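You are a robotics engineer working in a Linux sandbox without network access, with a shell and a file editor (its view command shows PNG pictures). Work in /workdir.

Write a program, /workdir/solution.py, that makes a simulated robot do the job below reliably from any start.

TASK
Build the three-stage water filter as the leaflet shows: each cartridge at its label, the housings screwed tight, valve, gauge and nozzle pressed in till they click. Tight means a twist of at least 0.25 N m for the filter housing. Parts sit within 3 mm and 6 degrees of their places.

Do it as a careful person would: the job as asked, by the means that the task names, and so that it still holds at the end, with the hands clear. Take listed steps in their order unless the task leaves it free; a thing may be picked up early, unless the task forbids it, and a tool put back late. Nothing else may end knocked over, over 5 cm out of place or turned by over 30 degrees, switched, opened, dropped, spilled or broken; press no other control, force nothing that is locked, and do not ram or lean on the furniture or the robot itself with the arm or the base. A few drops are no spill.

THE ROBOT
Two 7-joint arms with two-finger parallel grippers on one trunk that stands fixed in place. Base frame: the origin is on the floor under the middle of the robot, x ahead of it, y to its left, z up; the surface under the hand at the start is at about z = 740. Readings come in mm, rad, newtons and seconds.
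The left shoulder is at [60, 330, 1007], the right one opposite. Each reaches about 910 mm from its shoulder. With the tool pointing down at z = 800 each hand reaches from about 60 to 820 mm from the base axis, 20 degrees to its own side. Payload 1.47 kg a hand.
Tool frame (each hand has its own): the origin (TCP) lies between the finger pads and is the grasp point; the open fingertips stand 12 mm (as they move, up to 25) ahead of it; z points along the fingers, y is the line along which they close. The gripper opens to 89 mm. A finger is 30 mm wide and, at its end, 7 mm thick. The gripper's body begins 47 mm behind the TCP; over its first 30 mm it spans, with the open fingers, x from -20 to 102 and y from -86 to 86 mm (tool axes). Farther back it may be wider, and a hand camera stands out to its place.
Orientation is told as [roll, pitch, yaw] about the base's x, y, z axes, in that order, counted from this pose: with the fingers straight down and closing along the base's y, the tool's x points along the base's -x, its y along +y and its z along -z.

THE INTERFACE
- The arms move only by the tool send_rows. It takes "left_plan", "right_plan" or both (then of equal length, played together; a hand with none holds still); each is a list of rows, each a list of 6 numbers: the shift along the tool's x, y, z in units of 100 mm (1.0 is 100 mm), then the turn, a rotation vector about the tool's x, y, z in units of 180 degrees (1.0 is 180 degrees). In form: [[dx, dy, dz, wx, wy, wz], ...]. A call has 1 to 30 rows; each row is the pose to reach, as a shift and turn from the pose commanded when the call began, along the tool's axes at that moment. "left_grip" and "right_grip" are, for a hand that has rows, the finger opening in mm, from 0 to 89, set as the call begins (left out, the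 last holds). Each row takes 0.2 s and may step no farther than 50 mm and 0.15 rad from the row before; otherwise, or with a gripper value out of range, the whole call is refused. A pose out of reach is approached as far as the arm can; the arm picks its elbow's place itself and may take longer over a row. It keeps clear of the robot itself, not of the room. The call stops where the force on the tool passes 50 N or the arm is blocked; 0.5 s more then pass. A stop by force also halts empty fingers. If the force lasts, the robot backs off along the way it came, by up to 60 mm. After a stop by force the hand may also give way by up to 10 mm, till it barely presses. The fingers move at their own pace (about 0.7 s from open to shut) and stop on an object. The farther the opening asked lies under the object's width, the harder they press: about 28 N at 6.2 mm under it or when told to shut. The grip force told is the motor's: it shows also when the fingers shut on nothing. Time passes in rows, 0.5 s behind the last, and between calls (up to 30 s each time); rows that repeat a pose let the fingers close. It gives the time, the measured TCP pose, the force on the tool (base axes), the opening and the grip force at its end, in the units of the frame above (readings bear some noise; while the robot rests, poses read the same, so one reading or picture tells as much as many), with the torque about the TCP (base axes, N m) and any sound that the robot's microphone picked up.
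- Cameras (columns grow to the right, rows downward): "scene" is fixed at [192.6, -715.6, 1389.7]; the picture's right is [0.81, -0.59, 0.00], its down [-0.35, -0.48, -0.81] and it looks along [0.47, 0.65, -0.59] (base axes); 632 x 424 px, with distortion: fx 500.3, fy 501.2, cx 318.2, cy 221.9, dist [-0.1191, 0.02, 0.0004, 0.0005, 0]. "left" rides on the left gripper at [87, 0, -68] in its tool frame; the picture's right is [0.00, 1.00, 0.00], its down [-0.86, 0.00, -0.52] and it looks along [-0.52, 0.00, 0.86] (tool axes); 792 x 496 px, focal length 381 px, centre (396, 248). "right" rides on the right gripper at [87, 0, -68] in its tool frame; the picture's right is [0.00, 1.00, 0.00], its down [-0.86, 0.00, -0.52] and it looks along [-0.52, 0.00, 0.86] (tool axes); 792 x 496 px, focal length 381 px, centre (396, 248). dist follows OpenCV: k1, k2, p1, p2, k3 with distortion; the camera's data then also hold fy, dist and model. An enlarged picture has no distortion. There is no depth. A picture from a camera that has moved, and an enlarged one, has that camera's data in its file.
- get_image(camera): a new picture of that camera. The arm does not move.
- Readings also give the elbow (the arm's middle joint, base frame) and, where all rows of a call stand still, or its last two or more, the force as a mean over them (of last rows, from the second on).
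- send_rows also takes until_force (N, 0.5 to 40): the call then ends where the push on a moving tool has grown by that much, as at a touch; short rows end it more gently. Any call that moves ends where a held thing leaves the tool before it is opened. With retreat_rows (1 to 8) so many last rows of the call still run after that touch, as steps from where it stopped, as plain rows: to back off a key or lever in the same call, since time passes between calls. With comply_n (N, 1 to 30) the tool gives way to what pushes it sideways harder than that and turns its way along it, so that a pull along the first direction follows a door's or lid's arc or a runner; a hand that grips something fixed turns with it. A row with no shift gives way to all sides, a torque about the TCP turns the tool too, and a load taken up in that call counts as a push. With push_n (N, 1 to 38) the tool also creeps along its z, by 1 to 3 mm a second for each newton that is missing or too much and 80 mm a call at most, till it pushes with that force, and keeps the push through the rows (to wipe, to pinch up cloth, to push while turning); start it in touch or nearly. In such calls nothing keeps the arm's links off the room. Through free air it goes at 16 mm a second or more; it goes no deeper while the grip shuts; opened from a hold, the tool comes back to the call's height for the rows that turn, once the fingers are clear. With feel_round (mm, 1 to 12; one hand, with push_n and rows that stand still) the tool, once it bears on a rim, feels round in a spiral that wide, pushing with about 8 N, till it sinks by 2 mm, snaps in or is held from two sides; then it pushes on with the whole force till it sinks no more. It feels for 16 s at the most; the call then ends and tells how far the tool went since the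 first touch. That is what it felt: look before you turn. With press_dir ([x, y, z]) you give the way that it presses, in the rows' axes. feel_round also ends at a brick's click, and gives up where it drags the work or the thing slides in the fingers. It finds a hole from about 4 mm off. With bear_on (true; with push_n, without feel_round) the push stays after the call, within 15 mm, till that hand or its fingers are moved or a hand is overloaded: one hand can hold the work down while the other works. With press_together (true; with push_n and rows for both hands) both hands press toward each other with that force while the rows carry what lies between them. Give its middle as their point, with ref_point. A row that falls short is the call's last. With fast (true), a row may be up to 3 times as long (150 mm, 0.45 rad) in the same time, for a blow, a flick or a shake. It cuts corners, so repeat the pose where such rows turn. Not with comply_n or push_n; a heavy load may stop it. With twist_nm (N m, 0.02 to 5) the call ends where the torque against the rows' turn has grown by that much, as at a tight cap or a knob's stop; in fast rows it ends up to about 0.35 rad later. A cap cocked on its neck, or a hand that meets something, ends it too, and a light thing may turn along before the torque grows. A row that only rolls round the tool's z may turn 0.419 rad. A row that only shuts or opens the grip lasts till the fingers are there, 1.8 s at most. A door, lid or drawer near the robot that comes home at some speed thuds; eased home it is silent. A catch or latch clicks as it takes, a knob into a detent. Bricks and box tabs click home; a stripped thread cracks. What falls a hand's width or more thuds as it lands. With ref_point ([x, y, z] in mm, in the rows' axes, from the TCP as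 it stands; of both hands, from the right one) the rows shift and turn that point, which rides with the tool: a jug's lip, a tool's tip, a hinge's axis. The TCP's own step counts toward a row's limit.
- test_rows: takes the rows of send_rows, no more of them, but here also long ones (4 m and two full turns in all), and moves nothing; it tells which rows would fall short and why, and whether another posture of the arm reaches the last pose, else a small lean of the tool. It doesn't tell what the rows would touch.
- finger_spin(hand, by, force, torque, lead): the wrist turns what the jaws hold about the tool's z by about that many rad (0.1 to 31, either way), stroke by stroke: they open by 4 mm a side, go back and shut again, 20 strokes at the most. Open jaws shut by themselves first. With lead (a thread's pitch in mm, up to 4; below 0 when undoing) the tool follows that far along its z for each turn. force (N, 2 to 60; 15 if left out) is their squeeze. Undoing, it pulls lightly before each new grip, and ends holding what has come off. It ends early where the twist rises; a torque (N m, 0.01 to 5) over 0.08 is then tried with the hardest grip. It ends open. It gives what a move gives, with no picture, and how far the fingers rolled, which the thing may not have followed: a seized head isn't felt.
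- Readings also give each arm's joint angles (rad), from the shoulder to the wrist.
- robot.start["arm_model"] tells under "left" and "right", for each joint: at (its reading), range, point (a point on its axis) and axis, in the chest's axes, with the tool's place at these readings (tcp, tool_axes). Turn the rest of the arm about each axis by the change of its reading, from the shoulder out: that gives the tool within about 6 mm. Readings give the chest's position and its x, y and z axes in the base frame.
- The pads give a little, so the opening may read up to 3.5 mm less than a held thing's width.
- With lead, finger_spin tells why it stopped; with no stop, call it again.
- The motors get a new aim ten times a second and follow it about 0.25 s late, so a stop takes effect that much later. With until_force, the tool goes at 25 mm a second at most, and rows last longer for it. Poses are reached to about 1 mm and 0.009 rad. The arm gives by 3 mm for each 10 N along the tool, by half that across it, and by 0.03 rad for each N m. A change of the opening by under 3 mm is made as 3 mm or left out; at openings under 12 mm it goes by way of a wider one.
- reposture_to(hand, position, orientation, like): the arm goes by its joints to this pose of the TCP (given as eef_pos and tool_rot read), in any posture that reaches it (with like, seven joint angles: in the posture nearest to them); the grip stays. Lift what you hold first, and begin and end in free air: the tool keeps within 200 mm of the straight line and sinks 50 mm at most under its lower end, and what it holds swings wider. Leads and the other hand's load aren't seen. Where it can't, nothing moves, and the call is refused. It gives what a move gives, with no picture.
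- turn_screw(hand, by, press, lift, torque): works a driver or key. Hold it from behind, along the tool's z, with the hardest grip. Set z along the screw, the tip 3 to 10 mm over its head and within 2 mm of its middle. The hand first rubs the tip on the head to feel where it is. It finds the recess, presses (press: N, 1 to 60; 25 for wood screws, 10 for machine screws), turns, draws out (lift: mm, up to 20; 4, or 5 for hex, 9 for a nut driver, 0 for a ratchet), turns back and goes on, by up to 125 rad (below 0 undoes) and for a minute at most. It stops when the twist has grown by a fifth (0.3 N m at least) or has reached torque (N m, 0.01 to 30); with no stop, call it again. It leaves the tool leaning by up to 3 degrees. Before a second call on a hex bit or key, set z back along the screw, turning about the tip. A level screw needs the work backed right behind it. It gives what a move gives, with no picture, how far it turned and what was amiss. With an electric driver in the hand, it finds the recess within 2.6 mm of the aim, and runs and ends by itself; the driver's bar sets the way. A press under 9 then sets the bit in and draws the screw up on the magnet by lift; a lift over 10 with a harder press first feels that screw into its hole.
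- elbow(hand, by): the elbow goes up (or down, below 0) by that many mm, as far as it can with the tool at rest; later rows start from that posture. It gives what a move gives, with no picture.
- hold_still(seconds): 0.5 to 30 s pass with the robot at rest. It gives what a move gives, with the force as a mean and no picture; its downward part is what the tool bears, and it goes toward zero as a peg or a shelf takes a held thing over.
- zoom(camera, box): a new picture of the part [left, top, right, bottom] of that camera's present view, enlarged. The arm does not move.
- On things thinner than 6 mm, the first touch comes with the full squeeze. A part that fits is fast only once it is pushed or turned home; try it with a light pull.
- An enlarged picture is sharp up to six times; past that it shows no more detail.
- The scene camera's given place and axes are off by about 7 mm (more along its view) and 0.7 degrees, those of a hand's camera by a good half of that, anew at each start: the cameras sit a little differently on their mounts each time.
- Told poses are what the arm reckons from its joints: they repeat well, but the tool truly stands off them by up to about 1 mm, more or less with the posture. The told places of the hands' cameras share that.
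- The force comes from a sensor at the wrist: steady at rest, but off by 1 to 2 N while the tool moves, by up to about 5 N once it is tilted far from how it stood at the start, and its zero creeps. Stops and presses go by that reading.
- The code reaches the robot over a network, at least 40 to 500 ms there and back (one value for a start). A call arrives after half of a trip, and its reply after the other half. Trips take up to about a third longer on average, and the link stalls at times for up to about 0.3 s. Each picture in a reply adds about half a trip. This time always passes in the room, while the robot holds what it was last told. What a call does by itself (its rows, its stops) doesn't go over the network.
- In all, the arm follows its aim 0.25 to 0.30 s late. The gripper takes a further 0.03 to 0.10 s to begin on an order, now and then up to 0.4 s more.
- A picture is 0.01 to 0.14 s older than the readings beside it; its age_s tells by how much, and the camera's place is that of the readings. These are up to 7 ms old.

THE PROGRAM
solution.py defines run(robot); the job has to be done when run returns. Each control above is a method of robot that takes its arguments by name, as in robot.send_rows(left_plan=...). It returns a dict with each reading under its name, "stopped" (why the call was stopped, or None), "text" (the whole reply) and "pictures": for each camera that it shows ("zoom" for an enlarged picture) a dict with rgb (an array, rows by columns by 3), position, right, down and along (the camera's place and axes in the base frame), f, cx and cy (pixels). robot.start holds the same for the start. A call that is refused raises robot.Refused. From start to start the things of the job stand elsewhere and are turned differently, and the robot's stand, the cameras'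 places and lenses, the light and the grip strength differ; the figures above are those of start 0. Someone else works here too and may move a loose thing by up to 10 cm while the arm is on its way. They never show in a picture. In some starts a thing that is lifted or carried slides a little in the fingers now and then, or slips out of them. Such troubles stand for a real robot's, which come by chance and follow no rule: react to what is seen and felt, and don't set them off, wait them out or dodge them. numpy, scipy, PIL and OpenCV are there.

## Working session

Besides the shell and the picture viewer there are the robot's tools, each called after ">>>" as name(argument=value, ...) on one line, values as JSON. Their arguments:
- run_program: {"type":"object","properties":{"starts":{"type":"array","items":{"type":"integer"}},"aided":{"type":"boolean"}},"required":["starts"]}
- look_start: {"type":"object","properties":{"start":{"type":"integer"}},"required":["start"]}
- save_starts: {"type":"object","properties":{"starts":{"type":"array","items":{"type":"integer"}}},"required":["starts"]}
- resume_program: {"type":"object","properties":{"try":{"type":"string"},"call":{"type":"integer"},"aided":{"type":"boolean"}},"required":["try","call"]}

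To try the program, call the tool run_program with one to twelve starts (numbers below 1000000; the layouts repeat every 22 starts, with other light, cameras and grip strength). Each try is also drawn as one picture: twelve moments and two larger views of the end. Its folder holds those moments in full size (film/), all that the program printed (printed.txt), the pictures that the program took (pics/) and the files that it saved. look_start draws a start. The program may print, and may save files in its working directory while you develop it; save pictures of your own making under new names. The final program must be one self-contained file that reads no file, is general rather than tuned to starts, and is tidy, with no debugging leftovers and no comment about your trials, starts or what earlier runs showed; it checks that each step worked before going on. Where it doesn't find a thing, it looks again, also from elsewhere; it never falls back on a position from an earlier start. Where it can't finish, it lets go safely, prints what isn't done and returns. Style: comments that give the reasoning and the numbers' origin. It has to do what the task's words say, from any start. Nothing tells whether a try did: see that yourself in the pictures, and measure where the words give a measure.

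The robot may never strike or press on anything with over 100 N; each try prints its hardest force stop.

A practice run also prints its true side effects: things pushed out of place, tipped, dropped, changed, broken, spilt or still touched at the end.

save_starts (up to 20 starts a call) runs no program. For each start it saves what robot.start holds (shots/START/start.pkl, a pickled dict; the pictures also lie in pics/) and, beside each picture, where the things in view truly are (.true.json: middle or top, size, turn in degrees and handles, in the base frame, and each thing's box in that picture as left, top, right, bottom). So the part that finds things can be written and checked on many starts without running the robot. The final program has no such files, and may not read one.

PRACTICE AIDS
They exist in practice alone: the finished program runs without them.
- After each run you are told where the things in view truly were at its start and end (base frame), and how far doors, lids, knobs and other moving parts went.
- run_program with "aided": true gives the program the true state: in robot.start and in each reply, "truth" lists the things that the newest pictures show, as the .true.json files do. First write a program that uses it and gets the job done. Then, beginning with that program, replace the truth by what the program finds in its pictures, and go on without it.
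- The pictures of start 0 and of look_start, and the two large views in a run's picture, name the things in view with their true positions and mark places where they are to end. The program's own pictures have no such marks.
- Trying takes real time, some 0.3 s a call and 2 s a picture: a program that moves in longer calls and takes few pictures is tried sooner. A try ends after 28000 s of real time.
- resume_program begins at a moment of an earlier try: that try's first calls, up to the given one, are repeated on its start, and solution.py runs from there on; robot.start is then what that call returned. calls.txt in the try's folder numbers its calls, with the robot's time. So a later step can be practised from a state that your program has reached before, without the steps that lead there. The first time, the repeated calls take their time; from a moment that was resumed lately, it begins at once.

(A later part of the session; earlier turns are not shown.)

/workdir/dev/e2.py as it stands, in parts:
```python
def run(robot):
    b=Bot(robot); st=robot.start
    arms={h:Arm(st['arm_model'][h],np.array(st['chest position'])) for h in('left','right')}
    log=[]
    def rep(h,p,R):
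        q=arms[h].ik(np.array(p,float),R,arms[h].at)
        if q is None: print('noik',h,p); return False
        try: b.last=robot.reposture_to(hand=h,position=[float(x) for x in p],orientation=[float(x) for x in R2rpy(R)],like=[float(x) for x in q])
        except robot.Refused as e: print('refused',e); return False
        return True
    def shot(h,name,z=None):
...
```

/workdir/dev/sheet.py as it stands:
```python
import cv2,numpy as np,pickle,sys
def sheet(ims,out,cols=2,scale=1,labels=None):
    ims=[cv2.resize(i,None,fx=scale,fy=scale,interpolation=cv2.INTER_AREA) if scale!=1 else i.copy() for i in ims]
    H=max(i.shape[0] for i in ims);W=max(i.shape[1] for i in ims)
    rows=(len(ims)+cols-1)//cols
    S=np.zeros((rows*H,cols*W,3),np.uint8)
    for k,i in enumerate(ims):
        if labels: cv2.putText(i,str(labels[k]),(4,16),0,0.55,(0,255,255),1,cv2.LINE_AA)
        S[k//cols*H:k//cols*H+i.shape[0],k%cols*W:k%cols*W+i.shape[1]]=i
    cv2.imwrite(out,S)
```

View /workdir/v/a.png

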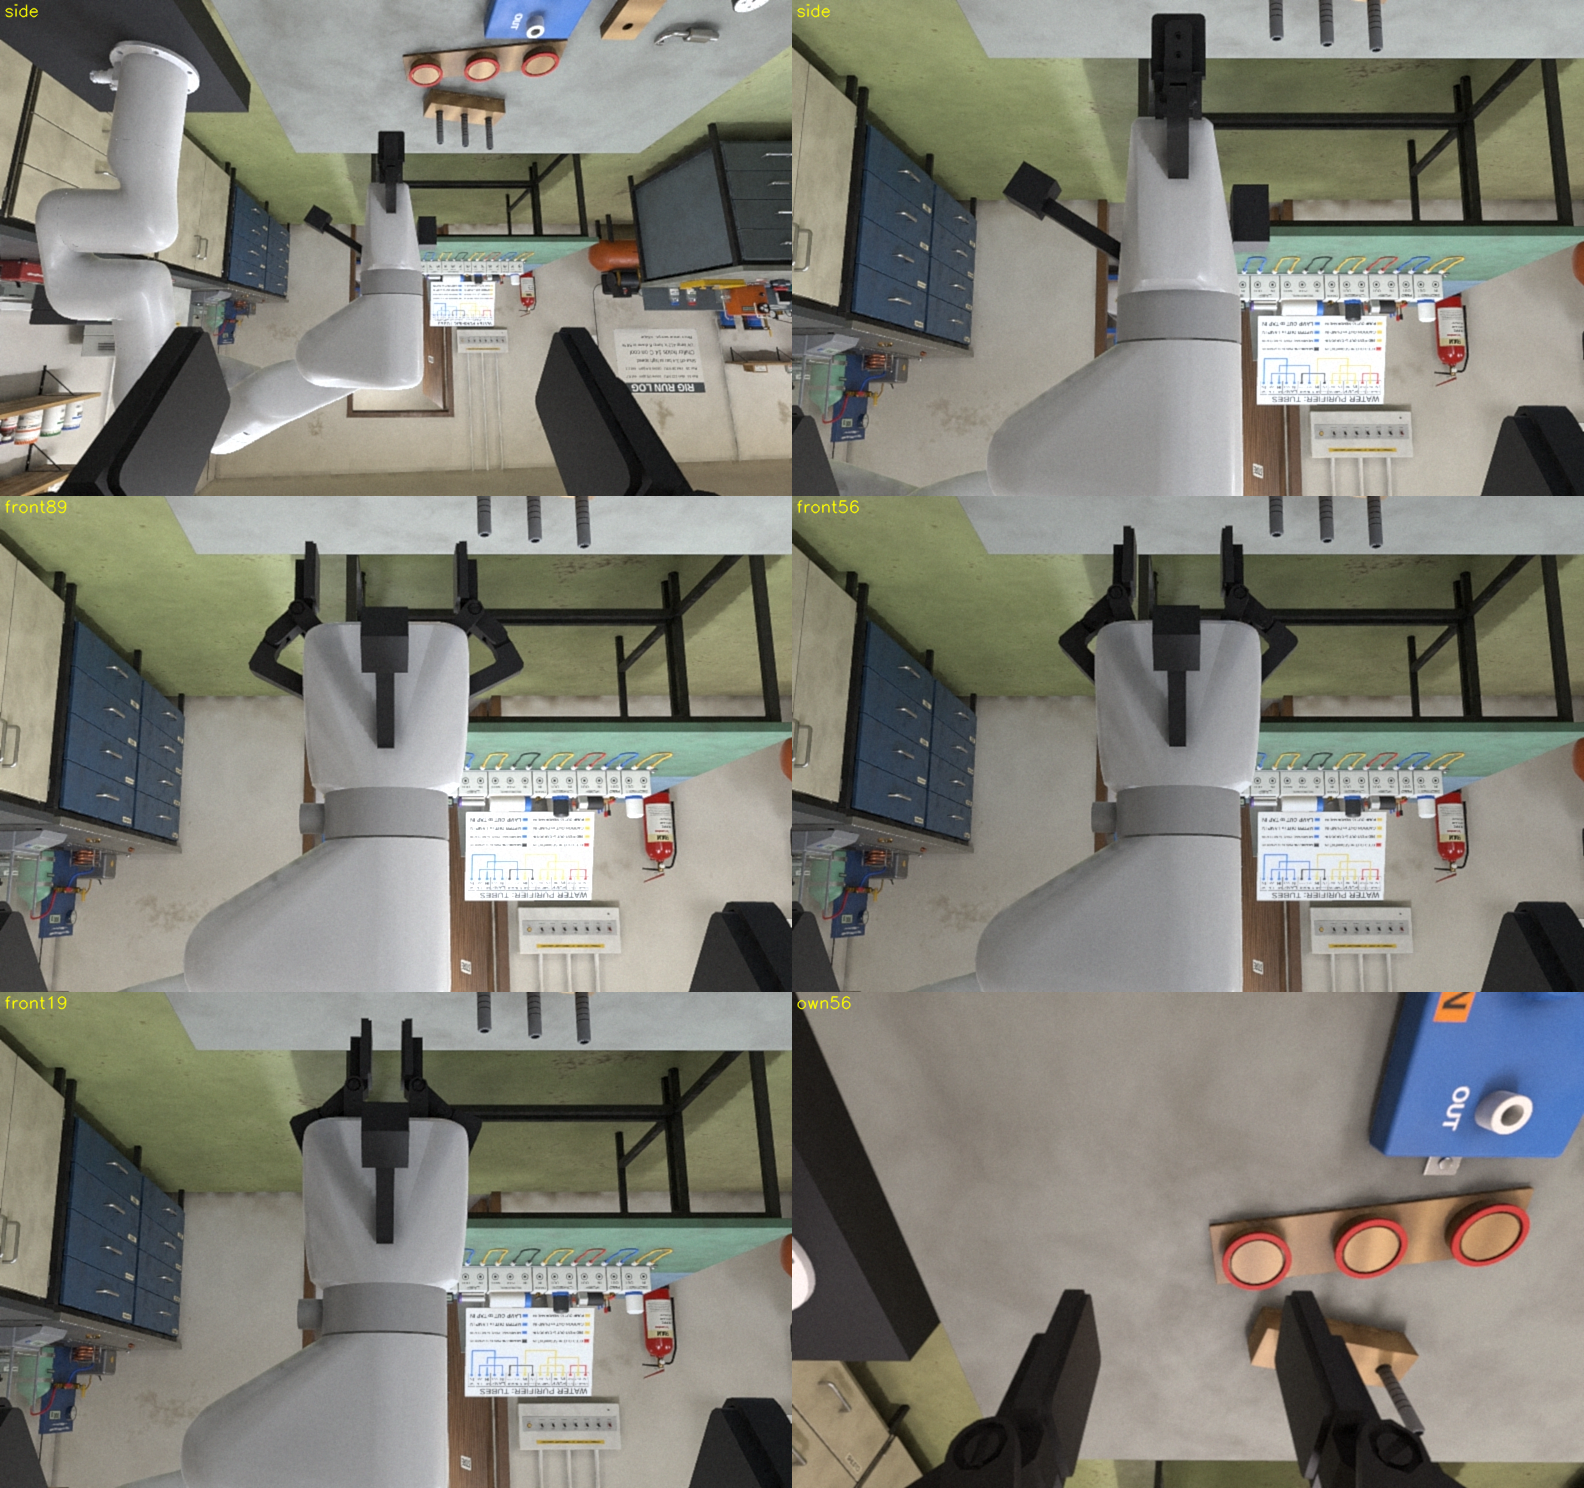

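```bash
cd /workdir; mkdir -p src; cat > src/p1_geom.py <<'E'
import itertools
import math

import cv2
import numpy as np
from scipy.spatial.transform import Rotation

# ---------------------------------------------------------------------------
# Poses. A pose is a 4 x 4 matrix; lengths are in mm, angles in rad.
# ---------------------------------------------------------------------------

UP = np.array([0.0, 0.0, 1.0])
rad = math.radians


def pose(rotation=None, position=(0, 0, 0)):
    result = np.eye(4)
    if rotation is not None:
        result[:3, :3] = rotation
    result[:3, 3] = position
    return result


def shift(x=0.0, y=0.0, z=0.0):
    return pose(None, (x, y, z))


def turn(x=0.0, y=0.0, z=0.0):
    """The pose that turns by the rotation vector (x, y, z)."""
    return pose(Rotation.from_rotvec((x, y, z)).as_matrix())


def inverse(p):
    return pose(p[:3, :3].T, -p[:3, :3].T @ p[:3, 3])


def apply(p, points):
    return np.asarray(points) @ p[:3, :3].T + p[:3, 3]


def unit(v):
    return v / np.maximum(np.linalg.norm(v, axis=-1, keepdims=True), 1e-9)


def rotation_vector(p):
    return Rotation.from_matrix(p[:3, :3]).as_rotvec()


def wrap(angle):
    return (angle + math.pi) % (2 * math.pi) - math.pi


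def yaw_of(p):
    return math.atan2(p[1, 0], p[0, 0])


def tilt_of(p):
    """How far the z axis of a pose leans from the vertical."""
    return math.acos(np.clip(p[2, 2], -1, 1))


def along(origin, z_axis):
    """Some pose whose z axis is the given one."""
    z = unit(np.asarray(z_axis, float))
    x = unit(np.cross((0, 1, 0) if abs(z[1]) < 0.9 else (1, 0, 0), z))
    return pose(np.column_stack([x, np.cross(z, x), z]), origin)


# ---------------------------------------------------------------------------
# Solids. Each can tell its edges as seen from a point, which lines of sight it
# blocks, and how far points are from it. The same models thus serve for finding
# things in pictures and for keeping the arms off them.
# ---------------------------------------------------------------------------

SKIN = 0.2  # solids shrink by this for sight tests, or they would hide their own edges


def slab(start, direction, low, high):
    """The stretch of start + t * direction that lies between low and high."""
    direction = np.where(np.abs(direction) < 1e-9, 1e-9, direction)
    a, b = (low - start) / direction, (high - start) / direction
    return np.minimum(a, b), np.maximum(a, b)


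def line_points(a, b, step):
    count = max(1, int(np.linalg.norm(b - a) / step))
    share = (np.arange(count)[:, None] + 0.5) / count
    return a + share * (b - a), np.tile(unit(b - a), (count, 1))


class Rod:
    """A cylinder or cone from a to b, maybe with a bore."""

    def __init__(self, a, b, radius, end_radius=None, bore=0.0, colour=None, clear=False):
        a, b = (np.array((0, 0, e) if np.isscalar(e) else e, float) for e in (a, b))
        self.frame = along(a, b - a)
        self.back = inverse(self.frame)
        self.length = np.linalg.norm(b - a)
        self.radii = (radius, radius if end_radius is None else end_radius)
        self.bore, self.colour, self.clear = bore, colour, clear
        self.middle = (a + b) / 2

    def edges(self, eye, step):
        eye = apply(self.back, eye)
        pieces = []
        for z, outer in zip((0, self.length), self.radii):
            for r in (outer, self.bore) if self.bore else (outer,):
                angles = np.linspace(0, 2 * math.pi, max(8, int(2 * math.pi * r / step)), False)
                c, s = np.cos(angles), np.sin(angles)
                pieces.append((np.column_stack([r * c, r * s, z + 0 * c]),
                               np.column_stack([-s, c, 0 * c])))
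        # The two flanks lie where the lines of sight just touch the mantle.
        r0, r1 = self.radii
        touch = (r0 + (r1 - r0) * eye[2] / self.length) / max(math.hypot(*eye[:2]), 1e-6)
        if abs(touch) < 1:
            for side in (-1, 1):
                angle = math.atan2(eye[1], eye[0]) + side * math.acos(touch)
                out = np.array([math.cos(angle), math.sin(angle), 0])
                pieces.append(line_points(r0 * out, r1 * out + self.length * UP, step))
        points, tangents = (np.vstack(p) for p in zip(*pieces))
        return apply(self.frame, points), tangents @ self.frame[:3, :3].T

    def skin(self, step):
        """Points spread over the mantle and both ends."""
        outer = max(self.radii)
        rings = [(np.interp(z, (0, self.length), self.radii), z) for z in spread(0, self.length, step)]
        rings += [(r, z) for r in spread(self.bore, outer, step) for z in (0, self.length)]
        return apply(self.frame, [(r * math.cos(a), r * math.sin(a), z) for r, z in rings
                                  for a in spread(0, 2 * math.pi, step / r)])

    def hides(self, points, eye):
        start = apply(self.back, points)
        ray = apply(self.back, eye) - start
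        a = np.maximum((ray[:, :2] ** 2).sum(1), 1e-9)
        nearest = -(start[:, :2] * ray[:, :2]).sum(1) / a
        miss = (start[:, :2] ** 2).sum(1) - a * nearest ** 2

        def within(radius):
            half = np.sqrt(np.maximum(radius ** 2 - miss, 0) / a)
            return nearest - half, nearest + half

        enter, leave = slab(start[:, 2], ray[:, 2], SKIN, self.length - SKIN)
        first, last = within(min(self.radii) - SKIN)
        enter, leave = np.maximum(np.maximum(enter, first), 0), np.minimum(np.minimum(leave, last), 1)
        hidden = enter < leave
        if self.bore:
            first, last = within(self.bore + SKIN)
            hidden &= (enter < first) | (leave > last)
        return hidden

    def distance(self, points):
        local = apply(self.back, points)
        radial = np.hypot(local[..., 0], local[..., 1]) - max(self.radii)
        axial = np.abs(local[..., 2] - self.length / 2) - self.length / 2
        return (np.hypot(np.maximum(radial, 0), np.maximum(axial, 0))
                + np.minimum(np.maximum(radial, axial), 0))


class Block:
    """A box between two corners, given in the axes of `frame`."""

    def __init__(self, low, high, colour=None, frame=np.eye(4)):
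        low, high = np.array(low, float), np.array(high, float)
        self.frame = frame @ shift(*(low + high) / 2)
        self.back = inverse(self.frame)
        self.half = np.abs(high - low) / 2
        self.colour, self.clear = colour, False
        self.middle = self.frame[:3, 3]

    def edges(self, eye, step):
        pieces = []
        for axis, sign_a, sign_b in itertools.product(range(3), (-1, 1), (-1, 1)):
            if self.half[axis] > 1:
                pieces.append(line_points(*(np.roll((end, sign_a, sign_b), axis) * self.half
                                            for end in (-1, 1)), step))
        points, tangents = (np.vstack(p) for p in zip(*pieces))
        return apply(self.frame, points), tangents @ self.frame[:3, :3].T

    def skin(self, step):
        points = []
        for axis in range(3):
            lines = [(-h, h) if i == axis else spread(-h, h, step) for i, h in enumerate(self.half)]
            points += itertools.product(*lines)
        return apply(self.frame, points)

    def hides(self, points, eye):
        start = apply(self.back, points)
        enter, leave = slab(start, apply(self.back, eye) - start, SKIN - self.half, self.half - SKIN)
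        return (np.maximum(enter.max(1), 0) < np.minimum(leave.min(1), 1)) & (self.half.min() > SKIN)

    def distance(self, points):
        excess = np.abs(apply(self.back, points)) - self.half
        return np.linalg.norm(np.maximum(excess, 0), axis=-1) + np.minimum(excess.max(-1), 0)


def spread(low, high, step):
    """The middles of equal cells, about `step` wide, between low and high."""
    count = max(1, round((high - low) / step))
    return low + (np.arange(count) + 0.5) * (high - low) / count


def hidden_by(solids, points, eye):
    hidden = np.zeros(len(points), bool)
    for solid in solids:
        if not solid.clear:
            hidden |= solid.hides(points, eye)
    return hidden


def visible_edges(solids, eye, step):
    """Points on the edges that are seen from `eye`, and their directions."""
    points, tangents = (np.vstack(p) for p in zip(*(s.edges(eye, step) for s in solids)))
    seen = ~hidden_by(solids, points, eye)
    return points[seen], tangents[seen]

E
cat > dev/ba.py <<'E'
import sys,pickle; sys.path.insert(0,'/workdir/dev'); sys.path.insert(0,'/workdir/src')
from p1_geom import *
from sheet import sheet
class V:
    def __init__(s,pic,hand='left'):
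        s.hand=hand
        u,_,v=np.linalg.svd(np.column_stack([pic['right'],pic['down'],pic['along']]))
        s.told=pose(u@v,pic['position']); s.f=pic['f']; s.c=np.array([pic['cx'],pic['cy']]); s.rgb=pic['rgb']
        im=pic['rgb'].astype(np.float32); y=im.mean(2,keepdims=True)
        s.im=cv2.GaussianBlur(y+1.5*(im-y),(0,0),0.8)
def proj(v,T,P,fs=1.0):
    L=apply(inverse(T),P); return L[:,:2]/L[:,2:]*v.f*fs+v.c-0.5
def measure(v,uv,n,reach):
    o=np.arange(-reach-1,reach+2,dtype=np.float32); t=np.c_[-n[:,1],n[:,0]]
    S=0
    for k in(-1.5,0,1.5):
        m=(uv[:,None]+o[None,:,None]*n[:,None]+k*t[:,None]).astype(np.float32)
        S=S+cv2.remap(v.im,m[...,0],m[...,1],cv2.INTER_LINEAR,borderMode=cv2.BORDER_REPLICATE)/3
    g=np.linalg.norm(S[:,2:]-S[:,:-2],axis=2)/2; o=o[1:-1]
    pk=np.zeros_like(g,bool); pk[:,1:-1]=(g[:,1:-1]>=g[:,2:])&(g[:,1:-1]>g[:,:-2])
    sc=np.where(pk,np.minimum(g,25)*np.exp(-0.5*(o/(0.6*reach))**2),0); i=np.clip(sc.argmax(1),1,len(o)-2); r=np.arange(len(g))
    a,b,c=g[r,i-1],g[r,i],g[r,i+1]
    d=o[i]+np.clip(0.5*(a-c)/np.minimum(a-2*b+c,-1e-6),-.5,.5)
    return d,np.where(sc.max(1)>0,b,0)
def twist(x): return shift(*x[:3])@turn(*(np.array(x[3:6])/100))
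def ba(views,par,free,model,reaches=(12,8,5,3,3,2),step=3,occl=None,sig={},verbose=True):
    """model(par)-> list of (solids,pose); camera errors par['left0..5']"""
    par=dict(par); par0=dict(par)
    def cam(v,p): return v.told@twist([p.get(v.hand+str(i),0) for i in range(6)])
    for reach in reaches:
        rows=[];res=[];W=[];vid=[]
        for vi,v in enumerate(views):
            T=cam(v,par); things=model(par)
            for ti,(sol,P) in enumerate(things):
              for si,so in enumerate(sol):
                eye=apply(inverse(P),T[:3,3]); pts,tan=so.edges(eye,step)
                W3=apply(P,pts); ok=apply(inverse(T),W3)[:,2]>20
                for s2,P2 in things: ok&=~hidden_by(s2,apply(inverse(P2),W3),apply(inverse(P2),T[:3,3]))
                uv=proj(v,T,W3,par.get(v.hand+'f',1)); h,w=v.rgb.shape[:2]
                ok&=(uv[:,0]>4)&(uv[:,0]<w-5)&(uv[:,1]>4)&(uv[:,1]<h-5)
                if v.f<400: ok&=~((uv[:,1]>320)&(abs(uv[:,0]-396)>130))
                if ok.sum()==0: continue
                uv=uv[ok]; t=unit(proj(v,T,W3[ok]+0.1*tan[ok]@P[:3,:3].T,par.get(v.hand+'f',1))-uv); n=np.c_[t[:,1],-t[:,0]]
                sc=max(1,v.f/381/1.5)
                d,g=measure(v,uv,n,int(reach*sc)+1)
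                J=np.zeros((len(uv),len(free)))
                for j,k in enumerate(free):
                    p2=dict(par); e=1e-3 if k.endswith('f') and k[:-1] in('left','right') else 0.01; p2[k]=par.get(k,0)+e
                    if k.startswith(('left','right')):
                        if not k.startswith(v.hand): continue
                        J[:,j]=((proj(v,cam(v,p2),W3[ok],p2.get(v.hand+'f',1))-uv)*n).sum(1)/e; continue
                    key=(k,reach,id(par))
                    if key not in CACHE: CACHE[key]=model(p2)
                    sol2,P2=CACHE[key][ti]; pts2,_=sol2[si].edges(apply(inverse(P2),T[:3,3]),step)
                    if len(pts2)!=len(pts): continue
                    J[:,j]=((proj(v,T,apply(P2,pts2[ok]),par.get(v.hand+'f',1))-uv)*n).sum(1)/e
                rows.append(J/sc);res.append(d/sc);W.append(np.clip((g-2.5)/6,0,1));vid.append(np.full(len(d),vi))
        CACHE.clear()
        J=np.vstack(rows);r=np.concatenate(res);W=np.concatenate(W);vid=np.concatenate(vid)
        x=np.zeros(len(free)); pr=np.array([1/sig.get(k,30)**2 for k in free]); dx=np.array([par.get(k,0)-par0.get(k,0) for k in free])
        for it in range(6):
            e=r-J@x; w=W/(1+(e/(reach*0.25))**2)
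            x=np.linalg.solve(J.T@(J*w[:,None])+np.diag(pr),J.T@(w*r)-pr*dx)
        for k,xx in zip(free,x): par[k]=par.get(k,0)+xx
    e=r-J@x
    if verbose:
        print({k:round(float(par[k]),4 if k.endswith('f') else 2) for k in free}); print('med|e| per view',[round(float(np.median(abs(e[(vid==i)&(W>.5)]))),2) for i in range(len(views)) if ((vid==i)&(W>.5)).any()])
    return par
CACHE={}
def draw(v,par,things,step=1.5):
    T=v.told@twist([par.get(v.hand+str(i),0) for i in range(6)]); im=np.ascontiguousarray(v.rgb[...,::-1]).copy()
    for sol,P in things:
        pts,_=visible_edges(sol,apply(inverse(P),T[:3,3]),step); W3=apply(P,pts); W3=W3[apply(inverse(T),W3)[:,2]>10]
        for u in proj(v,T,W3,par.get(v.hand+'f',1)):
            if abs(u).max()<3000: cv2.circle(im,(int(u[0]*16),int(u[1]*16)),12,(0,255,0),-1,cv2.LINE_AA,4)
    return im
E
cat > /tmp/b.py <<'E'
sys_=__import__('sys'); sys_.path.insert(0,'/workdir/dev')
from ba import *
L=pickle.load(open('/workdir/runs/006_start0/log.pkl','rb'))
vs=[V(l[2],l[1]) for l in L]
def man(p):
    h=p['h']; s=[Block((p['x0'],-p['w'],0),(p['x1'],p['w'],h))]
    for i in(-1,0,1):
        s.append(Rod((i*p['sp'],p['by'],h),(i*p['sp'],p['by'],h+p['bh']),p['br'],bore=p['bb']))
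        s.append(Block((i*p['sp']-p['lw'],p['l0'],h),(i*p['sp']+p['lw'],p['l1'],h+.3)))
    for k in 'vgn': s.append(Rod((p[k+'x'],p[k+'y'],h),(p[k+'x'],p[k+'y'],h+p['ph']),p['pr'],bore=p[k+'b']))
    return [(s,shift(p['X'],p['Y'],p['Z'])@turn(z=p['A']/100))]
p=dict(X=656,Y=-50,Z=740,A=-157.08,h=30,x0=-205,x1=205,w=60,sp=90,by=0,bh=16,br=22,bb=7,lw=34,l0=-54,l1=-37,vx=-172,vy=-30,gx=-172,gy=30,nx=172,ny=0,ph=15,pr=11.5,vb=5.5,gb=4.5,nb=6.5)
# first guess from the boss holes in view 1
sheet([draw(vs[i],p,man(p),3) for i in(1,9)],'/workdir/v/a.png')
E
python3 /tmp/b.py
```

```text
(no output)
```

View /workdir/v/a.png

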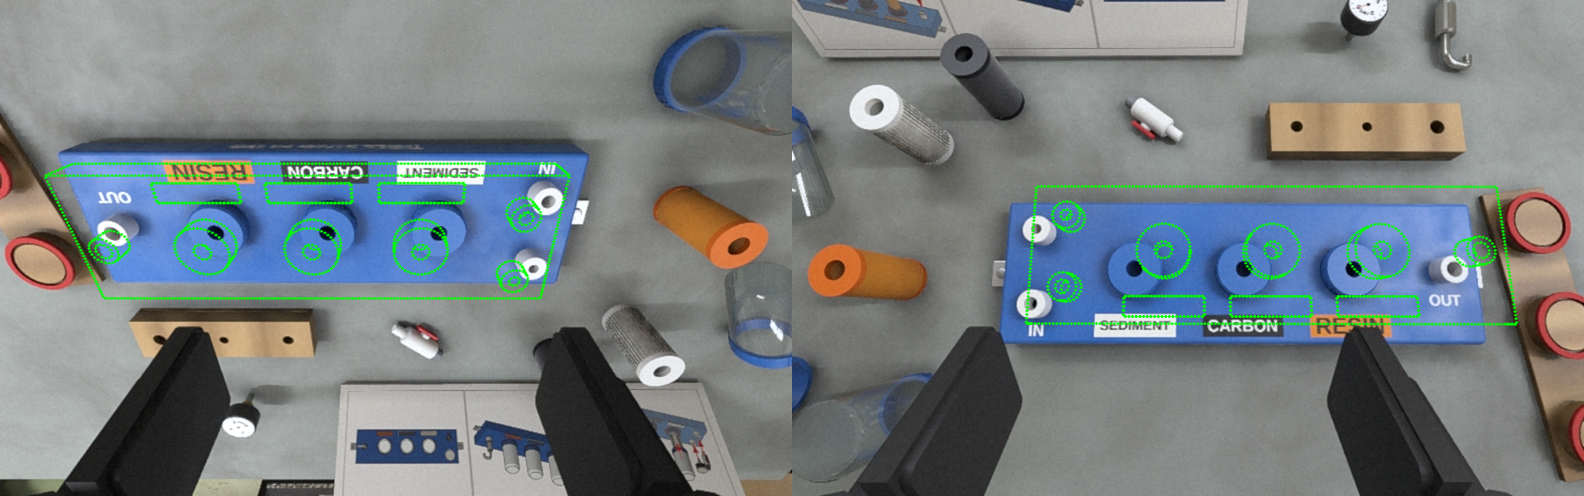

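```bash
cd /workdir; cat >> /tmp/b.py <<'E'
p.update(X=640,Y=-32,x0=-202,x1=202)
cam=[f'left{i}' for i in range(6)]
p=ba(vs[:10],p,['X','Y','A']+cam,man,reaches=(14,10,7,5))
shape='h x0 x1 w sp by bh br bb lw l0 l1 vx vy gx gy nx ny ph pr vb gb nb'.split()
p=ba(vs[:10],p,['X','Y','A']+cam+shape,man,reaches=(6,4,3,2),sig={'by':.01})
p=ba(vs[:14],p,['X','Y','A','leftf']+cam+shape,man,reaches=(4,3,2,2),sig={'by':.01})
pickle.dump(p,open('/workdir/dev/p0.pkl','wb'))
sheet([draw(vs[i],p,man(p),3 if i<10 else 1) for i in(1,9,10,12)],'/workdir/v/a.png')
E
time python3 /tmp/b.py
```

```text
{'X': 640.18, 'Y': -31.02, 'A': -156.84, 'left0': 2.67, 'left1': 0.83, 'left2': 0.65, 'left3': 0.02, 'left4': 0.58, 'left5': -0.6}
med|e| per view [0.66, 0.76, 0.78, 0.77, 0.71, 0.73, 0.7, 0.55, 0.68, 0.57]
{'X': 639.65, 'Y': -33.0, 'A': -156.57, 'left0': 2.61, 'left1': 0.41, 'left2': -11.18, 'left3': -0.05, 'left4': 0.62, 'left5': -0.7, 'h': 29.5, 'x0': -209.63, 'x1': 209.52, 'w': 62.42, 'sp': 93.18, 'by': -0.0, 'bh': 14.67, 'br': 22.25, 'bb': 6.69, 'lw': 34.99, 'l0': -57.29, 'l1': -38.09, 'vx': -177.76, 'vy': -29.6, 'gx': -177.7, 'gy': 33.88, 'nx': 177.94, 'ny': -0.04, 'ph': 16.93, 'pr': 11.59, 'vb': 5.27, 'gb': 4.08, 'nb': 6.16}
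med|e| per view [0.21, 0.36, 0.32, 0.26, 0.35, 0.18, 0.16, 0.22, 0.17, 0.27]
{'X': 636.23, 'Y': -43.09, 'A': -137.01, 'leftf': -0.0131, 'left0': 19.82, 'left1': 24.53, 'left2': -12.3, 'left3': 6.09, 'left4': 13.38, 'left5': -14.16, 'h': 30.68, 'x0': -209.63, 'x1': 195.29, 'w': 4.76, 'sp': 114.53, 'by': -0.0, 'bh': 24.72, 'br': 2.21, 'bb': 5.25, 'lw': 31.82, 'l0': -7.34, 'l1': -3.05, 'vx': -180.68, 'vy': -24.45, 'gx': -177.98, 'gy': 32.43, 'nx': 166.04, 'ny': 26.7, 'ph': 14.39, 'pr': 1.26, 'vb': 5.67, 'gb': 3.7, 'nb': -0.21}
med|e| per view [0.66]
real	0m10.565s
user	0m11.406s
sys	0m0.259s
```

View /workdir/v/a.png

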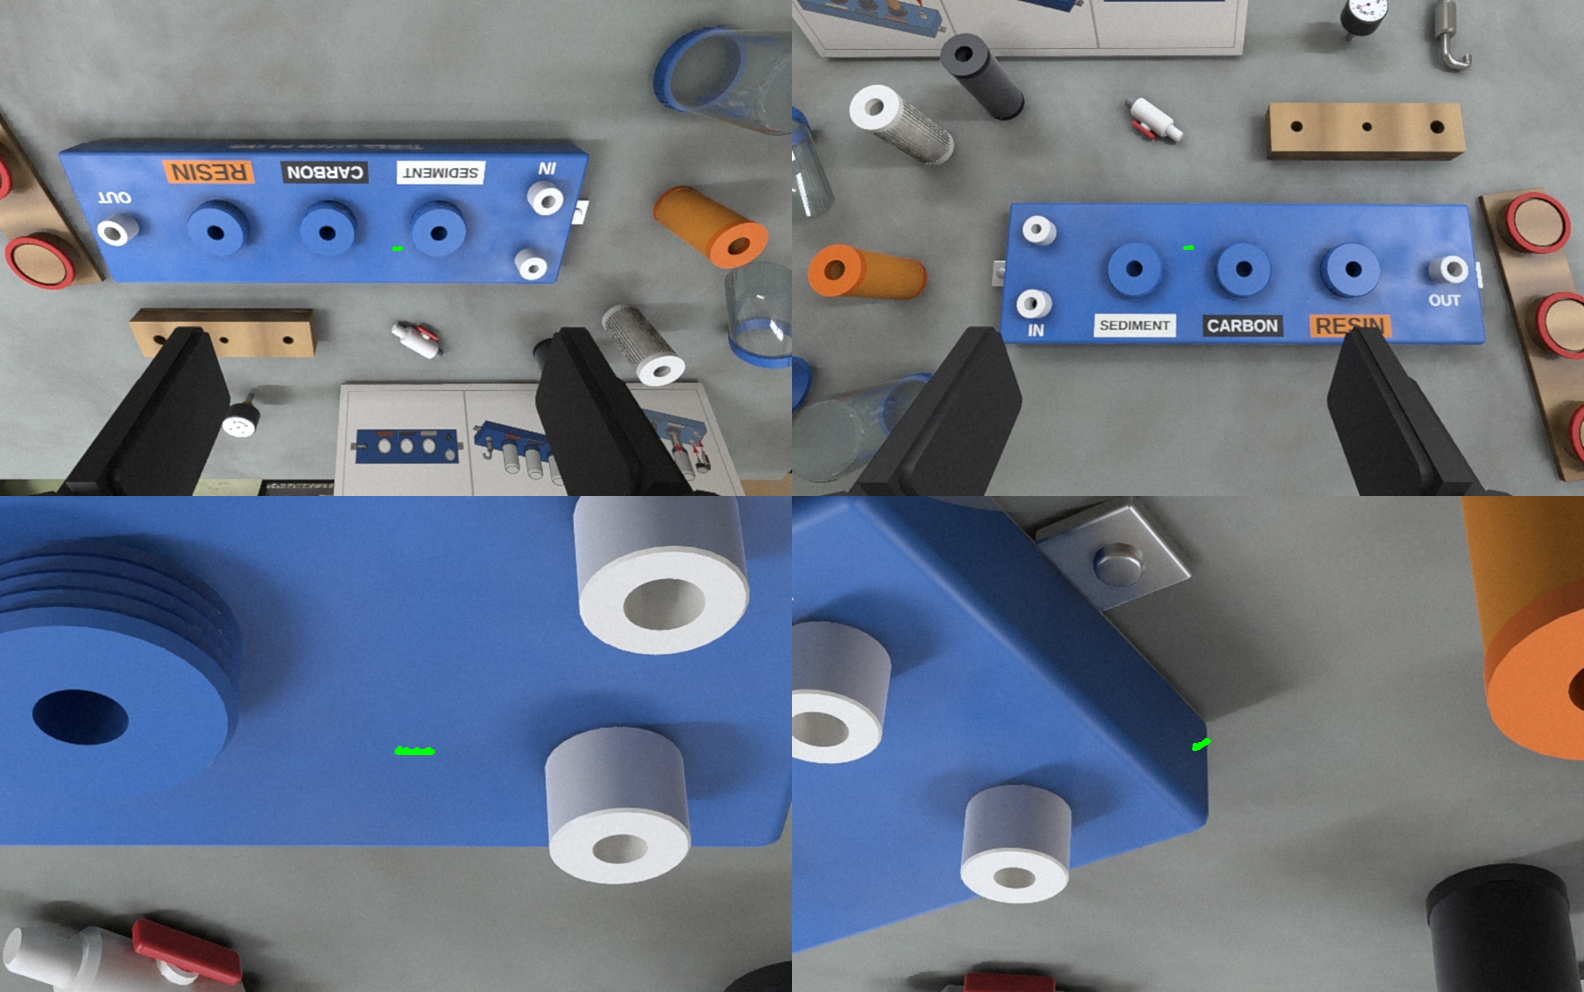

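```bash
cd /workdir; python3 - <<'E'
s=open('/tmp/b.py').read()
s=s[:s.index("p=ba(vs[:10],p,['X','Y','A']+cam+shape")]
s+='''
p=ba(vs[:10],p,['X','Y','A']+cam+shape,man,reaches=(6,4,3,2),sig={'by':.01,'left2':.05})
use=vs[:14]+[vs[17],vs[20]]
p=ba(use,p,['X','Y','A']+cam+shape,man,reaches=(5,4,3,2,2),sig={'by':.01})
p['leftf']=1.0
p2=ba(use,p,['X','Y','A','leftf']+cam+shape,man,reaches=(3,2,2),sig={'by':.01})
pickle.dump(p,open('/workdir/dev/p0.pkl','wb'))
sheet([draw(vs[i],p,man(p),3 if i<10 else 1) for i in(1,17,10,12)],'/workdir/v/a.png')
'''
open('/tmp/b.py','w').write(s)
E
time python3 /tmp/b.py
```

```text
{'X': 640.18, 'Y': -31.02, 'A': -156.84, 'left0': 2.67, 'left1': 0.83, 'left2': 0.65, 'left3': 0.02, 'left4': 0.58, 'left5': -0.6}
med|e| per view [0.66, 0.76, 0.78, 0.77, 0.71, 0.73, 0.7, 0.55, 0.68, 0.57]
{'X': 640.37, 'Y': -31.15, 'A': -156.58, 'left0': 2.52, 'left1': 0.35, 'left2': 0.65, 'left3': -0.06, 'left4': 0.62, 'left5': -0.69, 'h': 29.54, 'x0': -202.35, 'x1': 202.24, 'w': 60.24, 'sp': 89.95, 'by': -0.0, 'bh': 14.13, 'br': 21.48, 'bb': 6.46, 'lw': 33.78, 'l0': -55.31, 'l1': -36.77, 'vx': -171.59, 'vy': -28.57, 'gx': -171.54, 'gy': 32.71, 'nx': 171.77, 'ny': -0.04, 'ph': 16.32, 'pr': 11.19, 'vb': 5.08, 'gb': 3.94, 'nb': 5.95}
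med|e| per view [0.2, 0.35, 0.32, 0.26, 0.35, 0.19, 0.19, 0.23, 0.16, 0.27]
{'X': 640.46, 'Y': -30.38, 'A': -157.07, 'left0': 2.91, 'left1': 0.44, 'left2': 5.67, 'left3': -0.03, 'left4': 0.5, 'left5': -0.2, 'h': 29.16, 'x0': -199.72, 'x1': 199.15, 'w': 59.4, 'sp': 88.64, 'by': -0.0, 'bh': 14.04, 'br': 21.48, 'bb': 6.36, 'lw': 33.28, 'l0': -54.51, 'l1': -36.24, 'vx': -168.95, 'vy': -28.18, 'gx': -168.87, 'gy': 32.17, 'nx': 168.7, 'ny': -0.13, 'ph': 16.72, 'pr': 11.0, 'vb': 5.12, 'gb': 3.94, 'nb': 5.87}
med|e| per view [0.24, 0.38, 0.4, 0.29, 0.37, 0.19, 0.25, 0.24, 0.2, 0.31, 0.62, 0.51, 0.86, 1.03, 0.55]
{'X': 640.48, 'Y': -30.3, 'A': -157.09, 'leftf': 0.9953, 'left0': 3.01, 'left1': 0.68, 'left2': 7.55, 'left3': 0.04, 'left4': 0.47, 'left5': -0.19, 'h': 29.35, 'x0': -199.33, 'x1': 198.83, 'w': 59.29, 'sp': 88.48, 'by': -0.0, 'bh': 13.93, 'br': 21.48, 'bb': 6.35, 'lw': 33.22, 'l0': -54.42, 'l1': -36.19, 'vx': -168.68, 'vy': -28.13, 'gx': -168.6, 'gy': 32.08, 'nx': 168.43, 'ny': -0.14, 'ph': 16.61, 'pr': 10.98, 'vb': 5.1, 'gb': 3.96, 'nb': 5.86}
med|e| per view [0.25, 0.4, 0.36, 0.3, 0.38, 0.19, 0.25, 0.25, 0.2, 0.33, 0.56, 0.4, 1.02, 0.59, 0.56]
real	0m16.292s
user	0m17.448s
sys	0m0.248s
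```

View /workdir/v/a.png

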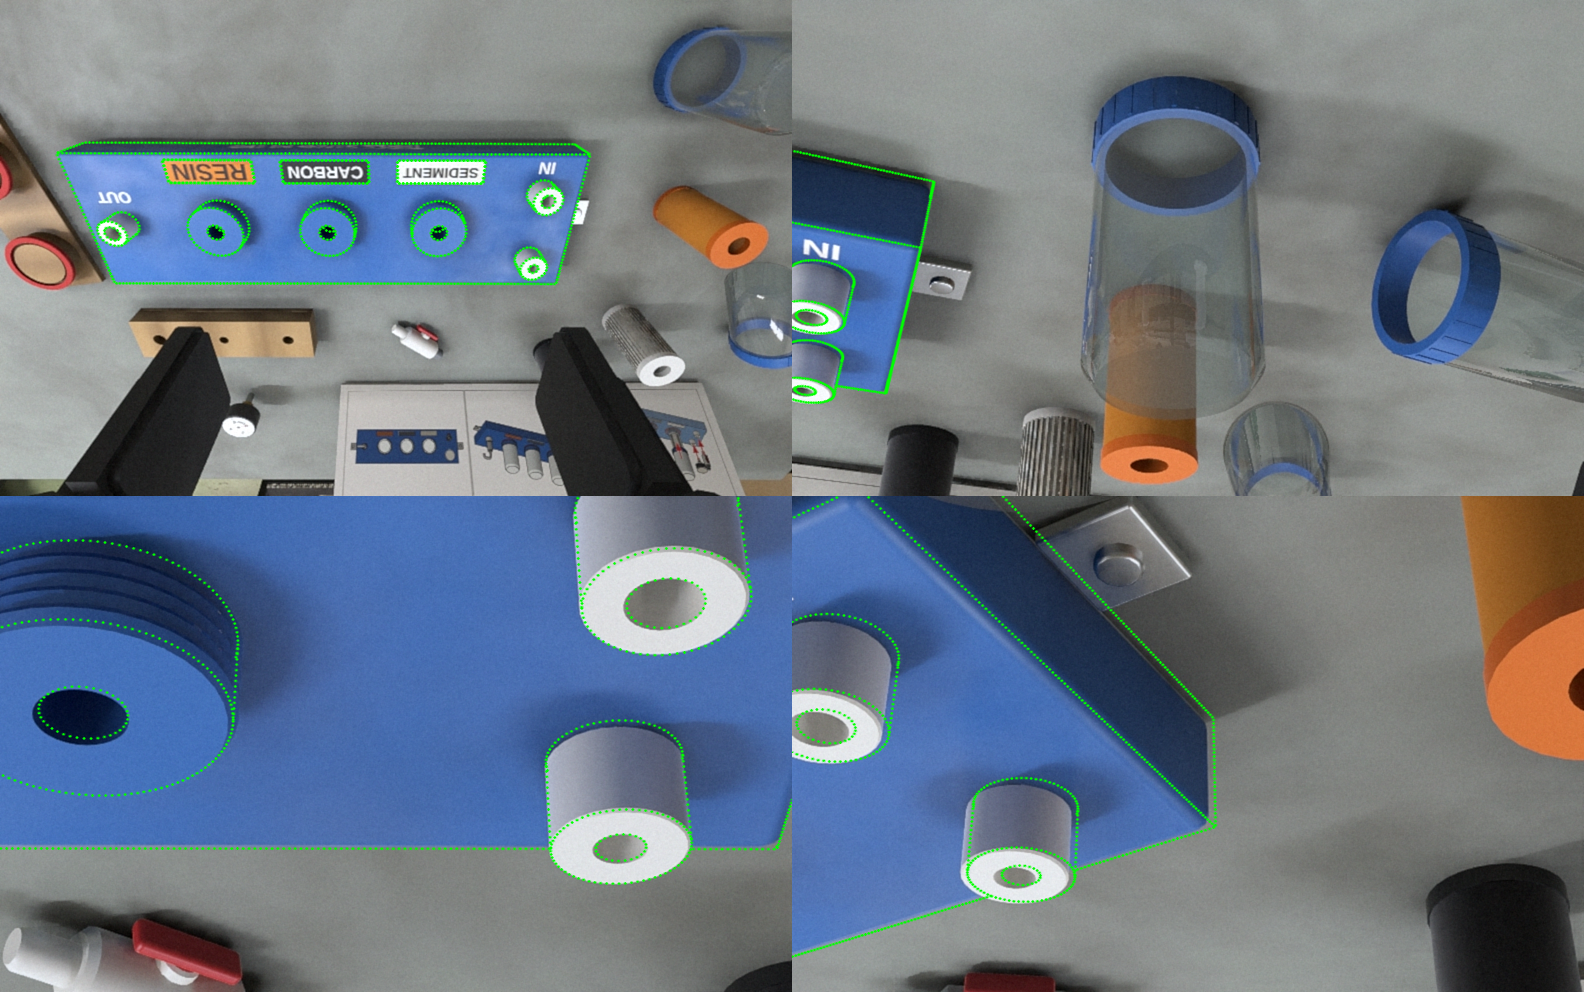

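```bash
cd /workdir; cat > /tmp/c.py <<'E'
import sys; sys.path.insert(0,'/workdir/dev')
from ba import *
src=open('/tmp/b.py').read(); exec(src[src.index('L=pickle'):src.index('p=dict(')])
p=pickle.load(open('/workdir/dev/p0.pkl','rb'))
def scene(p):
    out=man(p)
    for x,y in((763,261),(810,196),(635,271)): out.append(([Rod(0,72,19,bore=p['cb'])],shift(x,y,740)))
    for x,y in((507,-322),(596,-309),(685,-296)): out.append(([Rod(0,4,28,bore=p['rb'])],shift(x,y,758)))
    out.append(([Rod(28,44,19)],shift(884,-150,740)))
    out.append(([Block((-p['fl'],-p['fw'],0),(p['fl'],p['fw'],p['fh']))]+[Rod((0,0,0),(0,0,.1),1)][:0],shift(775,-150,740)@turn(z=-math.pi/2)))
    return out
p.update(cb=7.5,rb=23,fl=90,fw=23,fh=22)
cam=[f'left{i}' for i in range(6)]
shape='h x0 x1 w sp bh br bb lw l0 l1 vx vy gx gy nx ph pr vb gb nb cb rb fl fw fh'.split()
use=vs[:10]+[vs[17],vs[19],vs[20]]
p=ba(use,p,['X','Y','A']+cam+shape,scene,reaches=(7,5,4,3,2,2))
p2=ba(use,p,['X','Y','A','leftf']+cam+shape,scene,reaches=(3,2,2))
pickle.dump(p,open('/workdir/dev/p1.pkl','wb'))
sheet([draw(vs[i],p,scene(p),3 if i<10 else 1) for i in(0,9,2,19)],'/workdir/v/a.png')
E
time python3 /tmp/c.py
```

```text
{'X': 640.5, 'Y': -30.15, 'A': -157.16, 'left0': 3.0, 'left1': 0.3, 'left2': 7.13, 'left3': -0.07, 'left4': 0.46, 'left5': -0.1, 'h': 29.18, 'x0': -198.84, 'x1': 198.19, 'w': 59.13, 'sp': 88.26, 'bh': 13.86, 'br': 21.48, 'bb': 6.33, 'lw': 33.13, 'l0': -54.26, 'l1': -36.08, 'vx': -168.35, 'vy': -28.05, 'gx': -168.31, 'gy': 32.04, 'nx': 167.97, 'ph': 16.52, 'pr': 10.95, 'vb': 4.99, 'gb': 3.88, 'nb': 5.84, 'cb': 7.16, 'rb': 22.37, 'fl': 88.96, 'fw': 23.89, 'fh': 22.15}
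med|e| per view [0.25, 0.44, 0.42, 0.33, 0.36, 0.22, 0.31, 0.23, 0.23, 0.38, 0.7, 0.77, 0.66]
{'X': 640.5, 'Y': -30.15, 'A': -157.17, 'leftf': 1.0017, 'left0': 3.01, 'left1': 0.25, 'left2': 6.56, 'left3': -0.08, 'left4': 0.46, 'left5': -0.1, 'h': 29.17, 'x0': -198.84, 'x1': 198.19, 'w': 59.13, 'sp': 88.27, 'bh': 13.86, 'br': 21.48, 'bb': 6.34, 'lw': 33.14, 'l0': -54.27, 'l1': -36.08, 'vx': -168.39, 'vy': -28.05, 'gx': -168.34, 'gy': 32.05, 'nx': 168.01, 'ph': 16.49, 'pr': 10.95, 'vb': 4.99, 'gb': 3.89, 'nb': 5.84, 'cb': 7.16, 'rb': 22.38, 'fl': 88.96, 'fw': 23.9, 'fh': 22.1}
med|e| per view [0.24, 0.44, 0.43, 0.31, 0.35, 0.22, 0.31, 0.23, 0.23, 0.38, 0.71, 0.77, 0.65]
real	0m17.321s
user	0m18.283s
sys	0m0.208s
```

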